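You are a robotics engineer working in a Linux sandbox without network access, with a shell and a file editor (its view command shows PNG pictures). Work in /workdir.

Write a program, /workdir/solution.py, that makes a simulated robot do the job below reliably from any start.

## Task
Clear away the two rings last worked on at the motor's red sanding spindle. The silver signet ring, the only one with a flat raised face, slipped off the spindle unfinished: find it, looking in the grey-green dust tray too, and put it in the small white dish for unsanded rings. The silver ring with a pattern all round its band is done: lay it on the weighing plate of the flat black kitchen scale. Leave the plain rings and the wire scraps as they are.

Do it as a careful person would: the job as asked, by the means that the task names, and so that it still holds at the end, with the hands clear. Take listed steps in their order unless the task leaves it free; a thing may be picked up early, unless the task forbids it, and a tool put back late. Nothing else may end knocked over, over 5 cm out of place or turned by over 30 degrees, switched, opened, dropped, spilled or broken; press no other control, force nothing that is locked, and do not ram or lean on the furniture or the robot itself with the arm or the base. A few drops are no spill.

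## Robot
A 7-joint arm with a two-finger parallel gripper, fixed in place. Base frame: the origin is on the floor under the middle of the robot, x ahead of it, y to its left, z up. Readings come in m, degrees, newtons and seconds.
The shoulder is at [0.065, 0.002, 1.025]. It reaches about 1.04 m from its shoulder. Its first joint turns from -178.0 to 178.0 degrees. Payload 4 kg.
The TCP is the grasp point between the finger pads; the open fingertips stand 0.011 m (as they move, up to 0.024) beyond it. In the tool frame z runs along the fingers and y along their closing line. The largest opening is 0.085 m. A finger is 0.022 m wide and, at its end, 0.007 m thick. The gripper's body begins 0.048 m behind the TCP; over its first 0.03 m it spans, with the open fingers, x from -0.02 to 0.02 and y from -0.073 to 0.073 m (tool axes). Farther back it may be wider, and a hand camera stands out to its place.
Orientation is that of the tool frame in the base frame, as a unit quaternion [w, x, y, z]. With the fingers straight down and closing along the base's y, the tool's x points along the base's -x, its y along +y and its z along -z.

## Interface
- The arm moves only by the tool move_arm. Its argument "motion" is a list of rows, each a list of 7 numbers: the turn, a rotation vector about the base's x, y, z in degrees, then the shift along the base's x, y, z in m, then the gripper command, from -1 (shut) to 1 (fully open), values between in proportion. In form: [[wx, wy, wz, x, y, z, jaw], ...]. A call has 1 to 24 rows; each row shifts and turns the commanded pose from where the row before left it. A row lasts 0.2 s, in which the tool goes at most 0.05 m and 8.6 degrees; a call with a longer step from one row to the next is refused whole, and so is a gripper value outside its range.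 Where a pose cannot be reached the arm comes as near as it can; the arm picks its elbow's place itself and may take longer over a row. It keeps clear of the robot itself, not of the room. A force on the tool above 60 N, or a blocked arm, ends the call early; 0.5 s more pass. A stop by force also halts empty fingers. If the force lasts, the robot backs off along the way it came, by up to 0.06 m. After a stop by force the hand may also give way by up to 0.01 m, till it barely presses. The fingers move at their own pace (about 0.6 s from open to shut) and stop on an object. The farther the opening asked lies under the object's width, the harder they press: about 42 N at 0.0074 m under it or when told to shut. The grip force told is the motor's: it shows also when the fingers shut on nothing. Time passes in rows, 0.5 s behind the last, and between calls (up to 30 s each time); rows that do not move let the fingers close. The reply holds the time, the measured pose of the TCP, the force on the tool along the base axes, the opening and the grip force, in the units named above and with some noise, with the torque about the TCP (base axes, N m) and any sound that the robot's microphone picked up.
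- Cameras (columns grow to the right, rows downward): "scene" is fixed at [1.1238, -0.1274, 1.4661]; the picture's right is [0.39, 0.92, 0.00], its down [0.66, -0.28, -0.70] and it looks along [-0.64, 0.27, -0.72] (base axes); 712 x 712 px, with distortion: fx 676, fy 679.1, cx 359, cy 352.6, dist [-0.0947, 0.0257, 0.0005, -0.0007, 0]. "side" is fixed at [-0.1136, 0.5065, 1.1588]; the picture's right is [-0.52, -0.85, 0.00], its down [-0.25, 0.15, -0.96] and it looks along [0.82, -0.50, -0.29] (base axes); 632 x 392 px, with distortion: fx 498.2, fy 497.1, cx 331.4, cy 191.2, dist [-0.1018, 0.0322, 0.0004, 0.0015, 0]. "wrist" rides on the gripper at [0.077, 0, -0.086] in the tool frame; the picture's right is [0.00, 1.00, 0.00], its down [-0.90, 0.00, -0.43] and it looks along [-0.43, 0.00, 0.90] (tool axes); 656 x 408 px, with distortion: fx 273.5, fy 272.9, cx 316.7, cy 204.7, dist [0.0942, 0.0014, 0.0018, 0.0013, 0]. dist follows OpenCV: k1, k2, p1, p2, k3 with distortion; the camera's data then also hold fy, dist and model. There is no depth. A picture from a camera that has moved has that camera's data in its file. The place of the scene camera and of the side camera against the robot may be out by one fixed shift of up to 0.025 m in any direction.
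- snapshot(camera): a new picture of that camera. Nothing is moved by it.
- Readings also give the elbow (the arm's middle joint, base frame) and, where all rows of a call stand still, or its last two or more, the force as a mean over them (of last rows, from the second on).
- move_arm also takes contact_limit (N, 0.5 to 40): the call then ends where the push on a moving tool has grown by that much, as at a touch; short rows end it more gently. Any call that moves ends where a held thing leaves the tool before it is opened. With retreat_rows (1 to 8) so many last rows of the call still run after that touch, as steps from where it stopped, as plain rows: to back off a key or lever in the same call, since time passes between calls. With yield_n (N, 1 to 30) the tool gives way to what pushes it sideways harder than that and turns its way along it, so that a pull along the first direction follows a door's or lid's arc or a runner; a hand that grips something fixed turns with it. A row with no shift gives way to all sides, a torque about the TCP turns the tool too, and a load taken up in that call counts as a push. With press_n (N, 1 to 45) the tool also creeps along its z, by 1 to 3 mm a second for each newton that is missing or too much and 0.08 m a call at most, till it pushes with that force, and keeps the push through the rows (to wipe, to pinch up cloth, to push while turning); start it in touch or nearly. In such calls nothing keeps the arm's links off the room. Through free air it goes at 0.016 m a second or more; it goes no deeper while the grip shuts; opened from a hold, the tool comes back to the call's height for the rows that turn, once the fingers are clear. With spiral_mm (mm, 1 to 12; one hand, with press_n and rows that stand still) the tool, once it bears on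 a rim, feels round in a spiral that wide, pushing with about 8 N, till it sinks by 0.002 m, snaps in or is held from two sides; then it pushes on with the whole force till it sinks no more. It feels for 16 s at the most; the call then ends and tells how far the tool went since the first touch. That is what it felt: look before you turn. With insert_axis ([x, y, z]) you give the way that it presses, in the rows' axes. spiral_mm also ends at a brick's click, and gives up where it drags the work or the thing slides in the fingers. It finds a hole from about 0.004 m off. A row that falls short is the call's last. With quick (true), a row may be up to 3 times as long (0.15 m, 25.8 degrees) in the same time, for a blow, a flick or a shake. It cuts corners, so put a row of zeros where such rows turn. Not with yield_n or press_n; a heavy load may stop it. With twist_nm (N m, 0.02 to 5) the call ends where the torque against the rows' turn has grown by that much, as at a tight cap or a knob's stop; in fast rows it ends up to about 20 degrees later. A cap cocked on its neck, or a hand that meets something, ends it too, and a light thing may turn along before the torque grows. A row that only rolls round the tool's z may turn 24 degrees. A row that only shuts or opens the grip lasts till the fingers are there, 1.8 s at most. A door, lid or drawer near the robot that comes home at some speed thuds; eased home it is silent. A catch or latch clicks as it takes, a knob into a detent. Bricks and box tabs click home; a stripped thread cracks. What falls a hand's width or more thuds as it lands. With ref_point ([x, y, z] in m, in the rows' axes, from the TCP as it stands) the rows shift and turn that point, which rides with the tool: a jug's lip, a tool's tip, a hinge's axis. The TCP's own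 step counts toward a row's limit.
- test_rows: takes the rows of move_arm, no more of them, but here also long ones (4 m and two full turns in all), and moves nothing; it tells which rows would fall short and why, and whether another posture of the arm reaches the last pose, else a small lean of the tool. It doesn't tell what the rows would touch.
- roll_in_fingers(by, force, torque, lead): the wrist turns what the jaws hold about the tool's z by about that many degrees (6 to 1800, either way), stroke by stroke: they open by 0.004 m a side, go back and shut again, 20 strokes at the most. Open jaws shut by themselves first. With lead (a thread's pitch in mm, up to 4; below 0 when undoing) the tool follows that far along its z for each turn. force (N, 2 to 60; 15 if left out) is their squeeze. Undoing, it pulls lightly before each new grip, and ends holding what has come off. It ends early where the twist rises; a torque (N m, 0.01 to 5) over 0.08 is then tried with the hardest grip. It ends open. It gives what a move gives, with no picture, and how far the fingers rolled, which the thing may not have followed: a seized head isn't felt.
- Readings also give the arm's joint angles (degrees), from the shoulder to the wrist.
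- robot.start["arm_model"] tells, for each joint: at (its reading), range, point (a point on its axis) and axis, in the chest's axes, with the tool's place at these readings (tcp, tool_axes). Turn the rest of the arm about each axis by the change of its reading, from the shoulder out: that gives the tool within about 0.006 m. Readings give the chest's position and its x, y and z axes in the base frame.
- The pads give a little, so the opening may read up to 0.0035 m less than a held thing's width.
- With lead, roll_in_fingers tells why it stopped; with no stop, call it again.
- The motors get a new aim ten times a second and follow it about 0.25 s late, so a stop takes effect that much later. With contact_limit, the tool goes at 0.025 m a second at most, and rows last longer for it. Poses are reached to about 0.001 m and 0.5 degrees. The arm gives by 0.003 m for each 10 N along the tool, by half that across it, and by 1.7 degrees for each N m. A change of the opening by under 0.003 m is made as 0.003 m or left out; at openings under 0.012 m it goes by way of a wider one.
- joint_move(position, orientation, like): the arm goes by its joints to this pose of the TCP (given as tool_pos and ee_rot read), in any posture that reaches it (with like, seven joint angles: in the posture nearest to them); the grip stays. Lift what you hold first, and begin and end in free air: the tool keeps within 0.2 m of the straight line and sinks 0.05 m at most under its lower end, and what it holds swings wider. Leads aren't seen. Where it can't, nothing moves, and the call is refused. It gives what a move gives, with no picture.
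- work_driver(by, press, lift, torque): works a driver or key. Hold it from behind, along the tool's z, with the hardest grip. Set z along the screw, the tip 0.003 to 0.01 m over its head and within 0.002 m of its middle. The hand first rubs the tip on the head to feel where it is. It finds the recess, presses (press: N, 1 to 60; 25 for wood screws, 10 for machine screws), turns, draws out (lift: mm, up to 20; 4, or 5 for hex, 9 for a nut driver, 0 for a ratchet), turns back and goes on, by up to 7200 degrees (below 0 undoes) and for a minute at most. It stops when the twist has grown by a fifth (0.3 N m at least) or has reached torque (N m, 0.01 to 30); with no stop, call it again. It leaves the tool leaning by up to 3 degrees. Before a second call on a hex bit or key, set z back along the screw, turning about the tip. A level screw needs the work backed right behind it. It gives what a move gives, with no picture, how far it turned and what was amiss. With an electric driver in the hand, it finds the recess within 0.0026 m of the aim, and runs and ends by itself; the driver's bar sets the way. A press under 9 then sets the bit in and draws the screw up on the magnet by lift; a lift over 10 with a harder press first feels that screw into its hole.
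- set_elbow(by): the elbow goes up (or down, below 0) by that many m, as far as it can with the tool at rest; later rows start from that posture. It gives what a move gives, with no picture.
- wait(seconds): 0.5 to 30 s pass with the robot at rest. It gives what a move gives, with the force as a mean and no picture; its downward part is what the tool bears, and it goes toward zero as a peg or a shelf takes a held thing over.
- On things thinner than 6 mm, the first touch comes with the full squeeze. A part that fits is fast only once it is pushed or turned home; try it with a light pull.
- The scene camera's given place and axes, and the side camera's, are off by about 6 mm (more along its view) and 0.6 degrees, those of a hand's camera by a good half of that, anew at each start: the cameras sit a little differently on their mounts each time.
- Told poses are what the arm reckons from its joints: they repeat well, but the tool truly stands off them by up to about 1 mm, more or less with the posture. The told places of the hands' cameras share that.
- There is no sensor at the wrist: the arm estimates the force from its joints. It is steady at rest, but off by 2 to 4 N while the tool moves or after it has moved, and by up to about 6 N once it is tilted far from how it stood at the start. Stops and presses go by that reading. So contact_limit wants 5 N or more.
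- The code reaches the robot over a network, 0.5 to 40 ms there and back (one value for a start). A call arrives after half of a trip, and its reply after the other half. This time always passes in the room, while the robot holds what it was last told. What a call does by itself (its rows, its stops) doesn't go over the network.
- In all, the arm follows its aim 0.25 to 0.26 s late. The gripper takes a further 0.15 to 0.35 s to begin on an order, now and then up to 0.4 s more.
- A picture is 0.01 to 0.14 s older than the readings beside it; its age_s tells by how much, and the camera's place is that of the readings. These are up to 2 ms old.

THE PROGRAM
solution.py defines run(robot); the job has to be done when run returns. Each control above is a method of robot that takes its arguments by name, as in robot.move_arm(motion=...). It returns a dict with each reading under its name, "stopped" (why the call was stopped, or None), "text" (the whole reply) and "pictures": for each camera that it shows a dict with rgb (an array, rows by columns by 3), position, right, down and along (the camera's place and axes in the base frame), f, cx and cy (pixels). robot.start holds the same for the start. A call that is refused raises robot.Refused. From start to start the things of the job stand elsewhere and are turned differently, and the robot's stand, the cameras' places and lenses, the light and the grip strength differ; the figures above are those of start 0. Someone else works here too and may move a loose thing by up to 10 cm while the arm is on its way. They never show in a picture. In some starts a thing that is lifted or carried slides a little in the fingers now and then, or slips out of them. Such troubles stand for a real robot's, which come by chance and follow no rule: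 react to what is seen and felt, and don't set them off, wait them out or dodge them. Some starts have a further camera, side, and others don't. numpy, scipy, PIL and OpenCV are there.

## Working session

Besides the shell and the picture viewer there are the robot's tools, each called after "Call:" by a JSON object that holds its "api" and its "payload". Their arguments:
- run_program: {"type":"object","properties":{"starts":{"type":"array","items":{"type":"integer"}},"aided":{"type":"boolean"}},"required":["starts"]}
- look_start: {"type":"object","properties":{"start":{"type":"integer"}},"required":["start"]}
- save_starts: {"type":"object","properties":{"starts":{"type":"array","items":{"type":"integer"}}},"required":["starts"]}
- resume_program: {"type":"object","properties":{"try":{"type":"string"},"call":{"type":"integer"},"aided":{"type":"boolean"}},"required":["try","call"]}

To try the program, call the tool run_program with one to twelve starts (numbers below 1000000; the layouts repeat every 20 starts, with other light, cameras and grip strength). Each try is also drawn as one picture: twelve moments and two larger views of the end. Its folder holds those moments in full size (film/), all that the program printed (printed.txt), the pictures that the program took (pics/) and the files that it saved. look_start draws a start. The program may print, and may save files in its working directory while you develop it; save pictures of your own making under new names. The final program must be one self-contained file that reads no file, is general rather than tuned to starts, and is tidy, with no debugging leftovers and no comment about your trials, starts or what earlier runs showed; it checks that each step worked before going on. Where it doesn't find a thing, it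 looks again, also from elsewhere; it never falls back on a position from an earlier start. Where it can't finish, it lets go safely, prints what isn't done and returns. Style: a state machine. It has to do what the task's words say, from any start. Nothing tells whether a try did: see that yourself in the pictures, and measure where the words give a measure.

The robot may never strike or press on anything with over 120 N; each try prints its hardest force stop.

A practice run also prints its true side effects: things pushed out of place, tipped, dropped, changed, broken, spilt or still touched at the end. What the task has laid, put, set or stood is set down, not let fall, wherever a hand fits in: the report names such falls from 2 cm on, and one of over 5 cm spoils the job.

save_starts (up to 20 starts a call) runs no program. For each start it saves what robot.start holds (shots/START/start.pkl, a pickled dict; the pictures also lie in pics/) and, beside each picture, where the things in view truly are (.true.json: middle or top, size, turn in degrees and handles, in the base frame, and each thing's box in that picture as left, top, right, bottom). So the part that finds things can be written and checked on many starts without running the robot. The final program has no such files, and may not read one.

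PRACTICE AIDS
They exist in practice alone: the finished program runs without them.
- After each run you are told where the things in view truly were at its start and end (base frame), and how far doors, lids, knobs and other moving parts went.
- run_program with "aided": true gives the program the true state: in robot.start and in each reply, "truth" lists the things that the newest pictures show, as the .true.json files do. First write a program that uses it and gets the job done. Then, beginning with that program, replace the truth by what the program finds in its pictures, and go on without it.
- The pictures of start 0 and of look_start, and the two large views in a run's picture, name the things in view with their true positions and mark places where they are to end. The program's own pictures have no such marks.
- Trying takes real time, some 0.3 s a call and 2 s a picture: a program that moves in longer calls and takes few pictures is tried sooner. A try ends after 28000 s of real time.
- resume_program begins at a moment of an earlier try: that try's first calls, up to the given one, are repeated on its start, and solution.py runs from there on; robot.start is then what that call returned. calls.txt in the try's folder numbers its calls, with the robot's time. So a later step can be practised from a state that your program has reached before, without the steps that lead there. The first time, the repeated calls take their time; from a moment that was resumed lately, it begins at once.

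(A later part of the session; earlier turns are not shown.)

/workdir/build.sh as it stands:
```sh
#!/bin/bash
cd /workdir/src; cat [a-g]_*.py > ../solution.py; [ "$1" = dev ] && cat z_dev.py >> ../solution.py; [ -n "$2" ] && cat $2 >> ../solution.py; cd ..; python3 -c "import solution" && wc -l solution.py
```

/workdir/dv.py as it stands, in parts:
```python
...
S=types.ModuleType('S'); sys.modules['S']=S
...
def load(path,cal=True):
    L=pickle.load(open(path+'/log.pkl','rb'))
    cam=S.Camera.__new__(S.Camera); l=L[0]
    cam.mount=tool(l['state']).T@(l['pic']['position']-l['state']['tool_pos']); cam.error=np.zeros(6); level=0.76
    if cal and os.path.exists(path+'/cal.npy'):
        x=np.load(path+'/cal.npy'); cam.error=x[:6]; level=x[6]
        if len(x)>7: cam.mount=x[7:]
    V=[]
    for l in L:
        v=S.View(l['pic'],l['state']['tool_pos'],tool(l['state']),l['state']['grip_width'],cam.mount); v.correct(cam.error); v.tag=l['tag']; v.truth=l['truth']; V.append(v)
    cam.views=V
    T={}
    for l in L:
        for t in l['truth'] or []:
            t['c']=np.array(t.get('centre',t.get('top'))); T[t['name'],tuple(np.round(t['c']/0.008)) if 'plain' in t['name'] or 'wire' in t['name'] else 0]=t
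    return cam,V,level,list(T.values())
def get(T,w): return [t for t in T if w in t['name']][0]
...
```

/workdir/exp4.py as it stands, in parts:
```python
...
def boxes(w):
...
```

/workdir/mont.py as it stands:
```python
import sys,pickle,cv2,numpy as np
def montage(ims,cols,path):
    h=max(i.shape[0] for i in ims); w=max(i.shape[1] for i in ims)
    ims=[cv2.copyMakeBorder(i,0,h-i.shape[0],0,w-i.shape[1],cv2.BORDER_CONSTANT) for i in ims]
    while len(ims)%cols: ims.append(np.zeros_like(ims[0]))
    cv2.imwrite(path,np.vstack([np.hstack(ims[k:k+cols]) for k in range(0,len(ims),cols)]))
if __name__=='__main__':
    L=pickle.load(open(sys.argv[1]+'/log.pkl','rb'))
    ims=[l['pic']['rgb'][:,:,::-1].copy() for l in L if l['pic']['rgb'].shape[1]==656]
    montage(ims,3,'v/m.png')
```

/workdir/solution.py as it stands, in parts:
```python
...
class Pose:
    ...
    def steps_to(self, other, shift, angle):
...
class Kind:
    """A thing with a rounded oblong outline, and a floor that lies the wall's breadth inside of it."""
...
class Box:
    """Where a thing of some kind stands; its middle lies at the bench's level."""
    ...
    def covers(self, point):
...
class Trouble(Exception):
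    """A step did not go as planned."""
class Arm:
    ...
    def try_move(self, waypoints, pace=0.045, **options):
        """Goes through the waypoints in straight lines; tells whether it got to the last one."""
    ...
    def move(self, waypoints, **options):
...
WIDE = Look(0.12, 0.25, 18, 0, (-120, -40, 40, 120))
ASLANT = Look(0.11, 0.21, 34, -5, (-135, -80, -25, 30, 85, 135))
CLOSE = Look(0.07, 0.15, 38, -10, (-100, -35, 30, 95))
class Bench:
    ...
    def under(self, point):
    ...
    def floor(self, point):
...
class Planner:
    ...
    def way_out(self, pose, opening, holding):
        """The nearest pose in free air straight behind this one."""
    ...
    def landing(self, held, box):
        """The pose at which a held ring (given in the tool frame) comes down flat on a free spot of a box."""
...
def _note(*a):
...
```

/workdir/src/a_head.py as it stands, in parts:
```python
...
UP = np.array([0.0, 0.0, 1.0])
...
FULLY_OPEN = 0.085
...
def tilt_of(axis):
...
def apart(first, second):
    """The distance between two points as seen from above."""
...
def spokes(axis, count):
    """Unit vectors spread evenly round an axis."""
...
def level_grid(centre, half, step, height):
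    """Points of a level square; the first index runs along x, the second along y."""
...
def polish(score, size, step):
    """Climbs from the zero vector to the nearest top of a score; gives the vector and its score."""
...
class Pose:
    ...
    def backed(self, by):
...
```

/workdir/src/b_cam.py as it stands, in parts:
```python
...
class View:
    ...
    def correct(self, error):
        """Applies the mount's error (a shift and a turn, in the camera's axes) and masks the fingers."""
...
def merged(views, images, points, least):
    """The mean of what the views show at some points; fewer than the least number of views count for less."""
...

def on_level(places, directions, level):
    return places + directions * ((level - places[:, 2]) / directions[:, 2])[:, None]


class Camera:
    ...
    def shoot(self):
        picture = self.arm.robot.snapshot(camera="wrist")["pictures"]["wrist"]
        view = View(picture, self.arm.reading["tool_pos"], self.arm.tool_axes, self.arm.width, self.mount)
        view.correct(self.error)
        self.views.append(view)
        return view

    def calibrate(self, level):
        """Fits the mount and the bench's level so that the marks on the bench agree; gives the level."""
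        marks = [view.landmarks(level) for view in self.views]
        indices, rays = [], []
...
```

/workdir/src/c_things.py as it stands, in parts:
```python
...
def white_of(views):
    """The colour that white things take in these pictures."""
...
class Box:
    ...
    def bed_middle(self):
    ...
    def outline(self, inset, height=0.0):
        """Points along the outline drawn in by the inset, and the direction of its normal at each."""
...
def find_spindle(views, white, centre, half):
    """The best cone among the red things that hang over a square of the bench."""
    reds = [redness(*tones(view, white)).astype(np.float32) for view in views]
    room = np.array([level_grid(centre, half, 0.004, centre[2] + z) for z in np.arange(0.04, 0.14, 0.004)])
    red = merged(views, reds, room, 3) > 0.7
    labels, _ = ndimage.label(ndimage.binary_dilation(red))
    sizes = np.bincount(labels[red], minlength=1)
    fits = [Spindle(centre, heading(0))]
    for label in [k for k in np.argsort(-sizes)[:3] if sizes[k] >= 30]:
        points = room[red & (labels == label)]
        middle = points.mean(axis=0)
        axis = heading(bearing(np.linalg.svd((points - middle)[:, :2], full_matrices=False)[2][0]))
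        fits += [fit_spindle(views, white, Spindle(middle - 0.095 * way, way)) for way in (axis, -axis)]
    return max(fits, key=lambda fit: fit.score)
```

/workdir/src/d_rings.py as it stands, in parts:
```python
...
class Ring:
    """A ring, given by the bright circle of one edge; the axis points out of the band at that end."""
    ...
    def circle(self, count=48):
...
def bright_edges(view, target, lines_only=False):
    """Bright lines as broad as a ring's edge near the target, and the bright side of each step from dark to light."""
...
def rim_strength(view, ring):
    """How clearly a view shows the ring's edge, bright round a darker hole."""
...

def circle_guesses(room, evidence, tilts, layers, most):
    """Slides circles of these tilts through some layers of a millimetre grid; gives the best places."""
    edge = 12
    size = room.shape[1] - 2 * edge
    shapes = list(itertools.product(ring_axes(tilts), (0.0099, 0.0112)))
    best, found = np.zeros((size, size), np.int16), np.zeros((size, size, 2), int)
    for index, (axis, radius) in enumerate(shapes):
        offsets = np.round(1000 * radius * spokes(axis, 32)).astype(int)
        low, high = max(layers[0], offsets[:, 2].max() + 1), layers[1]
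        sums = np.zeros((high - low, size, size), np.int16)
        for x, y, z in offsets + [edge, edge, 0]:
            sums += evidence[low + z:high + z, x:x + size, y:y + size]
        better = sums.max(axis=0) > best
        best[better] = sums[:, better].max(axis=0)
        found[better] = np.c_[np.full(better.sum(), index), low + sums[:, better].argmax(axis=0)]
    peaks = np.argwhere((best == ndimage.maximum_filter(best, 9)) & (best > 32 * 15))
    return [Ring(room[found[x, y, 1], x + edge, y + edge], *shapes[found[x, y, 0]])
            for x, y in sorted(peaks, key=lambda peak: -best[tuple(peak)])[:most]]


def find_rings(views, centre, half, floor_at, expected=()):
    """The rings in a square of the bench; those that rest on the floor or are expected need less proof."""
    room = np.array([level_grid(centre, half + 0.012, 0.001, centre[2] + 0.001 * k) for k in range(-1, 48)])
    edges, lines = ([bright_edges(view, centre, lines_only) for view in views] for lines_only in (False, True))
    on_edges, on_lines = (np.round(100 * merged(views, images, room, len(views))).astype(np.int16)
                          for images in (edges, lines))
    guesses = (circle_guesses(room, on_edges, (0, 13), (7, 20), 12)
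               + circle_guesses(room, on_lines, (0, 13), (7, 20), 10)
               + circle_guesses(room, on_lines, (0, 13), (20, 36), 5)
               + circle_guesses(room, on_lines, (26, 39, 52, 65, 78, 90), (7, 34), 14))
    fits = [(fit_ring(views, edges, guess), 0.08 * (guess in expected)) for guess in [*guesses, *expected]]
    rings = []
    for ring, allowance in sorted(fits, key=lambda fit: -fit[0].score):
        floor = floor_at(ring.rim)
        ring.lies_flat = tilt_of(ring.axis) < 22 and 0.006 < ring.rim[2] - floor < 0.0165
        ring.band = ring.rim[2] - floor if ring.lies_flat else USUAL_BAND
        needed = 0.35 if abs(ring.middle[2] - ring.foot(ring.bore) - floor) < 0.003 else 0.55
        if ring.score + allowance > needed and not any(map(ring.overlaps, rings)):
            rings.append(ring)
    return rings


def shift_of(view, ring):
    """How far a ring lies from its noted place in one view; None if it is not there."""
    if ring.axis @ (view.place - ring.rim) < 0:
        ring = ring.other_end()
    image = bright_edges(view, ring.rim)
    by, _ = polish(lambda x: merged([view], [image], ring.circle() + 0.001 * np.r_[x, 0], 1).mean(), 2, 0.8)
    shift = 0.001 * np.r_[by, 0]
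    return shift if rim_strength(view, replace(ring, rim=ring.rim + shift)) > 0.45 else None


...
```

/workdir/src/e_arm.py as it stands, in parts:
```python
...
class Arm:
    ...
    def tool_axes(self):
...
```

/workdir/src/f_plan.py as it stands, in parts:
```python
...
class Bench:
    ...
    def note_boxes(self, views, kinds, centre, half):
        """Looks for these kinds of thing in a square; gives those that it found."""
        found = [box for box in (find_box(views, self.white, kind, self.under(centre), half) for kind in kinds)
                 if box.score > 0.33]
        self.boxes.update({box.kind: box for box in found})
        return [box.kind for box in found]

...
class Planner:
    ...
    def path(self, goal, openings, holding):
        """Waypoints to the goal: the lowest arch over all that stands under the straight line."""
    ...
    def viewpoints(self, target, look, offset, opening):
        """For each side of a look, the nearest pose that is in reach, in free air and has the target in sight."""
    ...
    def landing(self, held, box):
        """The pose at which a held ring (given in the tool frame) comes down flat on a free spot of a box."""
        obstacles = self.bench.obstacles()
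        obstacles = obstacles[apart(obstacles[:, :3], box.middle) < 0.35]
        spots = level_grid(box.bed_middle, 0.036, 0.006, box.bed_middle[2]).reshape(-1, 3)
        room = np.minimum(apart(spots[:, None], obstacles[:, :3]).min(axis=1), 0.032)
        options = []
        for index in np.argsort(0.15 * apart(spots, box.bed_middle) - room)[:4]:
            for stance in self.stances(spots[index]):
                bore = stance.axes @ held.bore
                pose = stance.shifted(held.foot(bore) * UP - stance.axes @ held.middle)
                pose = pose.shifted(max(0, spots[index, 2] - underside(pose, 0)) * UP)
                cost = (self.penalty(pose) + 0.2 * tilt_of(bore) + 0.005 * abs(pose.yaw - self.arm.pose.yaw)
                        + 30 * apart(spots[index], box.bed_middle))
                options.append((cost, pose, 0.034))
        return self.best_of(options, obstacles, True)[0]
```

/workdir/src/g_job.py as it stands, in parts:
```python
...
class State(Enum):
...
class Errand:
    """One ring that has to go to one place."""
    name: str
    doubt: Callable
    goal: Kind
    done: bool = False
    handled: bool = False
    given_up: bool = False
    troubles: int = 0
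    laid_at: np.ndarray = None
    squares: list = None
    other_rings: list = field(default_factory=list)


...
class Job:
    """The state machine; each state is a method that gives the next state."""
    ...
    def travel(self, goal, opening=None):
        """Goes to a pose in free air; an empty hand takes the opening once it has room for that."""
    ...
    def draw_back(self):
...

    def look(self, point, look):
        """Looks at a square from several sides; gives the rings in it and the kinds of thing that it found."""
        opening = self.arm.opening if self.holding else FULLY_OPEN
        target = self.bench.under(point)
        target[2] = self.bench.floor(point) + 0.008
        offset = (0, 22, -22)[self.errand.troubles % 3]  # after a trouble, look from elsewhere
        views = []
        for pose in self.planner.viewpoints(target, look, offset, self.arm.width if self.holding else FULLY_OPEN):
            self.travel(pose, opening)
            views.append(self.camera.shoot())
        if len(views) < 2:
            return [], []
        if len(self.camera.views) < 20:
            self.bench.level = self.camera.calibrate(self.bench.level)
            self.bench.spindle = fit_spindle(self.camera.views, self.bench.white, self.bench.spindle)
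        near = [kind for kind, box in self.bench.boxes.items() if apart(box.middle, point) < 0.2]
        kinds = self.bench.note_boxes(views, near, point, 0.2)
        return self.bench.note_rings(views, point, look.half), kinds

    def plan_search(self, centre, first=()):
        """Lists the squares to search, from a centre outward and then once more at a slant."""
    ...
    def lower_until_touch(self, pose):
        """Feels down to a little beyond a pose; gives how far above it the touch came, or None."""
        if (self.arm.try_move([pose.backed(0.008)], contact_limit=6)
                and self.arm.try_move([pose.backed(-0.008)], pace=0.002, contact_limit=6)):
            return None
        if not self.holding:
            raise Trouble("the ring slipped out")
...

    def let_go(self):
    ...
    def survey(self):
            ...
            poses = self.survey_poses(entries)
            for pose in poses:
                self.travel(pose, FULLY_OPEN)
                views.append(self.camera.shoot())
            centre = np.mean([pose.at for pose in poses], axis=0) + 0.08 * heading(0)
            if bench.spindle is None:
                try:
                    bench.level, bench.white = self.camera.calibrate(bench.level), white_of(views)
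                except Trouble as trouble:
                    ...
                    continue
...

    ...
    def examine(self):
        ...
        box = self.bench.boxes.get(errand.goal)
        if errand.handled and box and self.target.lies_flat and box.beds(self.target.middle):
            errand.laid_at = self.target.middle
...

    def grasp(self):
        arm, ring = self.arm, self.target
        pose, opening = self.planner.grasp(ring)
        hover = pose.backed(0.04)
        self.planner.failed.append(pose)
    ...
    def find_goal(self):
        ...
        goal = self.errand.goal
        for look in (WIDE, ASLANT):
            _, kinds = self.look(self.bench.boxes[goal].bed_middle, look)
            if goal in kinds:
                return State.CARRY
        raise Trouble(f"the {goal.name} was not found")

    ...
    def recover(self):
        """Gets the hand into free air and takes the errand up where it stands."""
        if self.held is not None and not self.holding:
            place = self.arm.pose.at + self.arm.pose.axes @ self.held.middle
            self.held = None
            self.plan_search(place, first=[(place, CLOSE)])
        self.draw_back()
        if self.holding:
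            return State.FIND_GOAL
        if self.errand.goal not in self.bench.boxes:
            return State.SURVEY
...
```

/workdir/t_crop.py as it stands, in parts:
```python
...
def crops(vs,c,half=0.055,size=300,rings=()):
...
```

View /workdir/v/m.png

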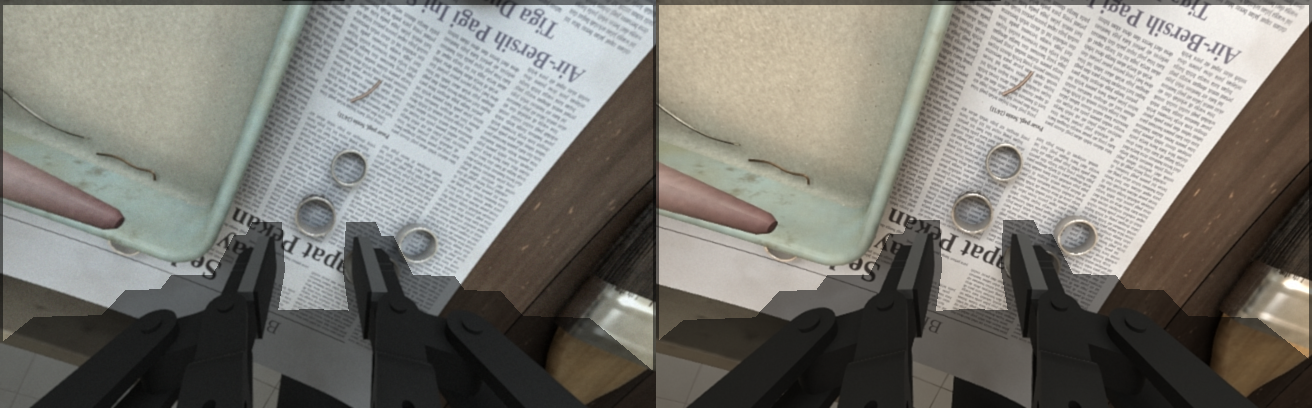

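```bash
cd /workdir; cat > t_hov.py <<'EOF'
from dv import *
from t_crop import crops
import itertools,re
from dataclasses import replace
ims=[]
for p in sorted(glob.glob('runs/01[23]_*')):
    if not os.path.exists(p+'/log.pkl'): continue
    cam,V,level,T=load(p)
    for i,v in enumerate(V):
        if v.tag.startswith('GRASP'):
            vs=V[i-4:i]; c=v.tcp+v.tool_axes[:,2]*0.055; c[2]=level
            tray=c[1]-0.12>V[0].tcp[1]+0.3 and i<22
            rings=S.find_rings(vs,c,0.02,lambda p:level+0.003*(i<22)); r=min(rings,key=lambda r:S.apart(r.middle,c))
            sh=S.shift_of(v,r); im=S.bright_edges(v,r.rim)
            by,top=S.polish(lambda x: S.merged([v], [im], r.circle() + 0.001 * np.r_[x, 0], 1).mean(), 2, 0.8)
            r2=replace(r,rim=r.rim+0.001*np.r_[by,0])
            off=[S.rim_strength(v,replace(r,rim=r.rim+0.001*np.r_[S.polish(lambda x: S.merged([v], [im], r.circle() +d+ 0.001 * np.r_[x, 0], 1).mean(), 2, 0.8)[0],0]+d)) for d in 0.02*S.spokes(S.UP,12)]
            print(p[9:],i,np.round(by,1),'top %.2f'%top,'str %.2f'%S.rim_strength(v,r2),'offmax %.2f'%max(off))
            if sh is None: ims+=crops([v],r.rim,0.025,400,[r2])
montage(ims,3,'v/m.png')
EOF
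python3 t_hov.py
```

```text
start1098 19 [0.2 0. ] top 0.93 str 0.99 offmax 0.13
start1098 37 [ 0.2 -0.4] top 0.90 str 0.86 offmax 0.06
start1119 19 [-0.  0.] top 0.86 str 0.95 offmax 0.17
start1119 33 [-0.1 -0.4] top 0.68 str 0.58 offmax 0.03
start221 19 [-0.1 -0.1] top 0.90 str 0.99 offmax 0.11
start221 37 [ 0.4 -0.3] top 0.70 str 0.69 offmax 0.05
start344 19 [0.3 0. ] top 0.90 str 0.99 offmax 0.12
start344 37 [ 0.3 -0.1] top 0.68 str 0.58 offmax 0.23
start588 19 [0.1 0. ] top 0.92 str 0.99 offmax 0.11
start588 37 [-0.2 -0.2] top 0.57 str 0.30 offmax 0.03
start610 19 [-0.3  0.3] top 0.94 str 0.99 offmax 0.00
start610 38 [-0.2 -0.1] top 0.60 str 0.52 offmax 0.01
start733 19 [-0.   0.2] top 0.94 str 1.00 offmax 0.12
start733 37 [0.5 0.2] top 0.66 str 0.42 offmax 0.10
start855 19 [ 0.2 -0.1] top 0.92 str 0.99 offmax 0.12
start855 37 [0.2 0. ] top 0.64 str 0.59 offmax 0.05
start977 19 [-0.2  0.4] top 0.96 str 1.00 offmax 0.03
start977 33 [0.5 0.3] top 0.90 str 0.84 offmax 0.05
start466 19 [0.1 0.1] top 0.93 str 0.99 offmax 0.13
start466 37 [0.1 0.3] top 0.69 str 0.66 offmax 0.14
```

View /workdir/v/m.png

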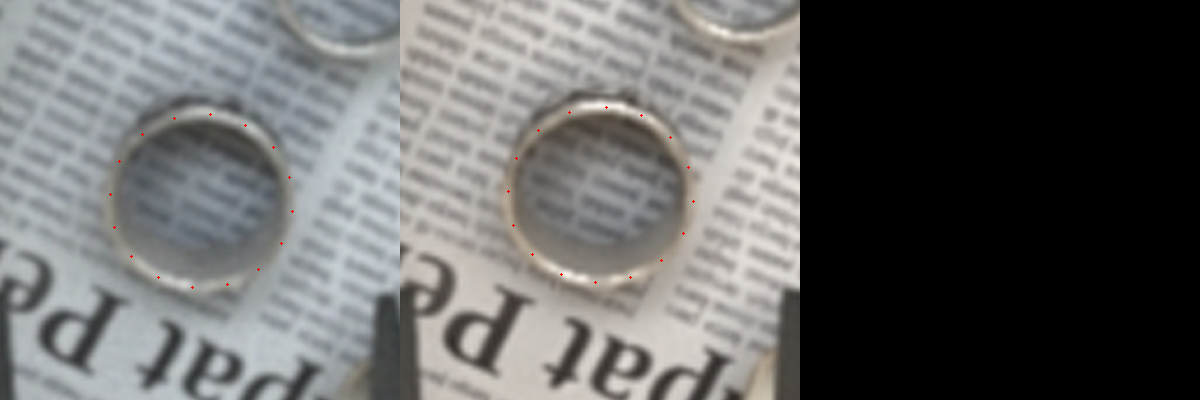

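```bash
cd /workdir; python3 - <<'EOF'
def edit(path,*pairs):
    s=open(path).read()
    for a,b in pairs:
        assert a in s,(path,a)
        s=s.replace(a,b)
    open(path,'w').write(s)
edit('src/b_cam.py',
('''def on_level(''','''def merged_layers(views, images, grid, rises, least):
    """The same for a stack of level grids, in whole per cent."""
    return np.array([np.round(100 * merged(views, images, grid + rise * UP, least)).astype(np.int16) for rise in rises])


def on_level('''),
('''        view.correct(self.error)
        self.views.append(view)
        return view

    def calibrate(self, level):
        """Fits the mount and the bench's level so that the marks on the bench agree; gives the level."""
''','''        view.correct(self.error)
        return view

    def calibrate(self, views, level):
        """Fits the mount and the bench's level so that the marks in these and earlier views agree; gives the level."""
        self.views += views
'''))
edit('src/c_things.py',
('''    room = np.array([level_grid(centre, half, 0.004, centre[2] + z) for z in np.arange(0.04, 0.14, 0.004)])
    red = merged(views, reds, room, 3) > 0.7
''','''    grid = level_grid(centre, half, 0.004, centre[2] + 0.04)
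    red = merged_layers(views, reds, grid, 0.004 * np.arange(25), 3) > 70
'''),
("points = room[red & (labels == label)]","points = grid[0, 0] + 0.004 * np.argwhere(red & (labels == label))[:, [1, 2, 0]]"))
edit('src/d_rings.py',
('''def circle_guesses(room, evidence, tilts, layers, most):
    """Slides circles of these tilts through some layers of a millimetre grid; gives the best places."""
    edge = 12
    size = room.shape[1] - 2 * edge''','''def circle_guesses(grid, evidence, tilts, layers, most):
    """Slides circles of these tilts through some millimetre layers over a grid; gives the best places."""
    edge = 12
    size = len(grid) - 2 * edge'''),
("Ring(room[found[x, y, 1], x + edge, y + edge], *","Ring(grid[x + edge, y + edge] + 0.001 * found[x, y, 1] * UP, *"),
("    room = np.array([level_grid(centre, half + 0.012, 0.001, centre[2] + 0.001 * k) for k in range(-1, 48)])\n","    grid = level_grid(centre, half + 0.012, 0.001, centre[2] - 0.001)\n"),
('''(np.round(100 * merged(views, images, room, len(views))).astype(np.int16)
                          for images in (edges, lines))''','''(merged_layers(views, images, grid, 0.001 * np.arange(49), len(views))
                          for images in (edges, lines))'''),
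("circle_guesses(room,","circle_guesses(grid,"),
('''    by, _ = polish(lambda x: merged([view], [image], ring.circle() + 0.001 * np.r_[x, 0], 1).mean(), 2, 0.8)
    shift = 0.001 * np.r_[by, 0]
    return shift if rim_strength(view, replace(ring, rim=ring.rim + shift)) > 0.45 else None''',
'''    by, top = polish(lambda x: merged([view], [image], ring.circle() + 0.001 * np.r_[x, 0], 1).mean(), 2, 0.8)
    shift = 0.001 * np.r_[by, 0]
    return shift if top + rim_strength(view, replace(ring, rim=ring.rim + shift)) > 0.65 else None'''))
edit('src/f_plan.py',
('''        self.boxes.update({box.kind: box for box in found})
''','''        for box in found:
            known = self.boxes.get(box.kind, box)
            if box.score >= 0.8 * known.score or apart(box.outline(0)[0][:, None], known.outline(0)[0]).min(1).max() > 0.01:
                self.boxes[box.kind] = box
'''),
("level_grid(box.bed_middle, 0.036, 0.006, box.bed_middle[2])","level_grid(box.bed_middle, 0.036, 0.006, self.bench.level + box.kind.floor)"),
("0.2 * tilt_of(bore)","0.3 * tilt_of(bore)"))
edit('src/g_job.py',
('''        if len(self.camera.views) < 20:
            self.bench.level = self.camera.calibrate(self.bench.level)''','''        if len(self.camera.views) < 16:
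            self.bench.level = self.camera.calibrate(views, self.bench.level)'''),
("pose.backed(-0.008)","pose.backed(-0.013)"),
('''            for pose in poses:
                self.travel(pose, FULLY_OPEN)
                views.append(self.camera.shoot())
''','''            views += self.pictures_from(poses)
'''),
("self.camera.calibrate(bench.level), white_of(views)","self.camera.calibrate(views[-len(poses):], bench.level), white_of(views)"),
('''    def look(self, point, look):''','''    def pictures_from(self, poses):
        views = []
        for pose in poses:
            self.travel(pose, None if self.holding else FULLY_OPEN)
            views.append(self.camera.shoot())
        return views

    def look(self, point, look):'''),
('''        opening = self.arm.opening if self.holding else FULLY_OPEN
        target = self.bench.under''','''        opening = self.arm.width if self.holding else FULLY_OPEN
        target = self.bench.under'''),
('''        views = []
        for pose in self.planner.viewpoints(target, look, offset, self.arm.width if self.holding else FULLY_OPEN):
            self.travel(pose, opening)
            views.append(self.camera.shoot())
''','''        views = self.pictures_from(self.planner.viewpoints(target, look, offset, opening))
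'''))
EOF
./build.sh dev; sed -i "s/off=\[S.rim_strength.*/off=[(lambda b:b[1]+S.rim_strength(v,replace(r,rim=r.rim+0.001*np.r_[b[0],0]+d)))(S.polish(lambda x: S.merged([v], [im], r.circle() +d+ 0.001 * np.r_[x, 0], 1).mean(), 2, 0.8)) for d in np.vstack([k*S.spokes(S.UP,12) for k in (0.007,0.012,0.02,0.03)])]/; s/^montage.*//" t_hov.py; python3 t_hov.py | awk '{print $(NF-4)+$(NF-2), $NF}' | tr '\n' ';'; python3 - <<'EOF'
from dv import *
import resource,tracemalloc
cam,V,level,T=load('runs/011_start3100')
sv=V[:7]; w=S.white_of(sv); c=np.array([0.62,0.18,level])
print('\nafter load',resource.getrusage(0).ru_maxrss/1e3)
def m(n,f):
    t=time.time(); o=f(); print(n,'rss %.0f'%(resource.getrusage(0).ru_maxrss/1e3),'%.1fs'%(time.time()-t),o)
m('spindle',lambda:S.find_spindle(sv,w,c,0.45))
m('rings wide',lambda:[np.round(r.middle,4) for r in S.find_rings(V[11:15],np.array([0.589,0.42,level]),0.12,lambda p:level+.003)])
m('spindle2',lambda:S.find_spindle(V[:14],w,c,0.7))
EOF
```

```text
1370 solution.py
1.92 0.28;1.76 0.46;1.81 0.34;1.26 0.29;1.89 0.27;1.39 0.40;1.89 0.28;1.26 0.55;1.91 0.26;0.87 0.33;1.93 0.13;1.12 0.35;1.94 0.23;1.08 0.34;1.91 0.26;1.23 0.27;1.96 0.15;1.74 0.48;1.92 0.30;1.35 0.51;
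after load 301.796
spindle rss 326 1.2s Spindle(tip=array([0.5096206 , 0.3619554 , 0.84360006]), axis=array([0.00930151, 0.99995674, 0.        ]), score=np.float64(0.6715381145477295))
rings wide rss 332 4.5s [array([0.588 , 0.4207, 0.7691]), array([0.5185, 0.2995, 0.7686]), array([0.5522, 0.295 , 0.7624])]
spindle2 rss 352 4.3s Spindle(tip=array([0.50960994, 0.36137341, 0.84466621]), axis=array([0.00959938, 0.99995392, 0.        ]), score=np.float64(0.7332344651222229))
```

```bash
cd /workdir; cat > ed.py <<'EOF'
def edit(path,*pairs):
    s=open(path).read()
    for a,b in pairs:
        assert a in s,(path,a)
        s=s.replace(a,b)
    open(path,'w').write(s)
EOF
python3 - <<'EOF'
from ed import edit
edit('src/g_job.py',
('''        if self.held is not None and not self.holding:
            place = self.arm.pose.at + self.arm.pose.axes @ self.held.middle
            self.held = None
            self.plan_search(place, first=[(place, CLOSE)])
        self.draw_back()
        if self.holding:
            return State.FIND_GOAL
''','''        stop = self.arm.pose
        self.draw_back()
        if self.holding:
            return State.FIND_GOAL
        if self.held is not None:
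            place, self.held = stop.at + stop.axes @ self.held.middle, None
            self.errand.fell = place[2] - self.bench.floor(place) > 0.045
            self.plan_search(place, first=[(place, CLOSE)])
'''),
("    given_up: bool = False\n","    fell: bool = False\n    given_up: bool = False\n"),
("if errand.handled and box and self.target.lies_flat","if errand.handled and not errand.fell and box and self.target.lies_flat"),
('''        arm, ring = self.arm, self.target
''','''        arm, ring = self.arm, self.target
        self.errand.fell = False
'''),
('''        for look in (WIDE, ASLANT):
            _, kinds = self.look(self.bench.boxes[goal].bed_middle, look)
            if goal in kinds:
                return State.CARRY
''','''        for look in (CLOSE, CLOSE, WIDE, CLOSE):
            centre = self.bench.boxes[goal].bed_middle
            if goal in self.look(centre, look)[1] and apart(self.bench.boxes[goal].bed_middle, centre) < 0.02:
                return State.CARRY
'''))
EOF
cat > src/z_inject.py <<'EOF'

import os, re, copy
_SC=int(re.findall(r'start(\d+)',os.getcwd())[-1])//1000%100
_note('scenario',_SC,os.getcwd())
_SLIP={0:('s',0.0),1:('s',0.45),2:('s',1.0),3:('p',0.0),4:('p',0.5),5:('p',0.8),12:('s',0.25),13:('p',0.2),14:('s',0.85),15:('p',0.65)}
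_MOVE={6:('s',(-0.05,0.03)),7:('p',(-0.04,-0.09)),10:('s',(0.135,0.0)),11:('p',(0.03,0.09)),16:('s',(0.055,-0.025)),17:('p',(-0.06,0.03))}
_BELIEF={8:('s',(-0.06,0.06)),9:('p',(0.03,0.08)),18:('s',(0.015,0.01))}
_used=[]
_carry,_grasp=Job.carry,Job.grasp
def _due(j,table):
    if _SC in table and table[_SC][0]==j.errand.name[0] and not _used:
        _used.append(1); return table[_SC][1]
def carry(j):
    f=_due(j,_SLIP)
    if f is not None:
        goal=j.planner.way_out(j.planner.landing(j.held,j.bench.boxes[j.errand.goal]).backed(0.03),0.034,True)
        line=[j.arm.pose]
        for w in j.planner.path(goal,{j.arm.width},True): line+=line[-1].steps_to(w,0.01,3)
        k=int(f*(len(line)-1))
        j.arm.move(line[2:k:3]+[line[k]]); j.arm.opening=0.04
        j.arm.try_move([line[min(k+3,len(line)-1)]],pace=0.015); j.arm.opening=0.0; j.arm.try_move([j.arm.pose]*3)
        _note('  INJECT slip at',np.round(line[k].at,3)); raise Trouble('injected slip')
    d=_due(j,_BELIEF)
    if d is not None:
        box=j.bench.boxes[j.errand.goal]; d=np.r_[d,0]
        for r in j.bench.rings:
            if box.covers(r.rim): r.rim=r.rim+d
        box.middle=box.middle+d; _note('  INJECT belief')
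    return _carry(j)
def grasp(j):
    d=_due(j,_MOVE)
    if d is not None:
        back,rings,others=j.arm.pose,list(j.bench.rings),list(j.errand.other_rings)
        _grasp(j); spot=j.target.middle+np.r_[d,0]
        fake=Box(Kind('x',.01,.01,0,j.bench.floor(spot)-j.bench.level,0,None,()),j.bench.under(spot),0)
        land=j.planner.landing(j.held,fake); j.travel(j.planner.way_out(land.backed(0.03),0.034,True)); j.lower_until_touch(land); r=j.let_go()
        _note('  INJECT moved to',np.round(r.middle,3)); j.travel(back,FULLY_OPEN)
        j.bench.rings,j.errand.other_rings,j.errand.handled=rings,others,False
    return _grasp(j)
Job.carry,Job.grasp=carry,grasp
EOF
./build.sh dev; cat src/z_inject.py >> solution.py; python3 -m py_compile solution.py; cat > brief.py <<'EOF'
import sys,glob
for p in sorted(glob.glob('runs/%s*'%sys.argv[1])):
    N=open(p+'/notes.txt').read().splitlines()
    print(p[5:],' '.join(l.split()[1][:3] if l.startswith('==') else '<'+l.strip()+'>' for l in N if l.startswith(('==','  INJ'))))
EOF
```

```text
1373 solution.py
```

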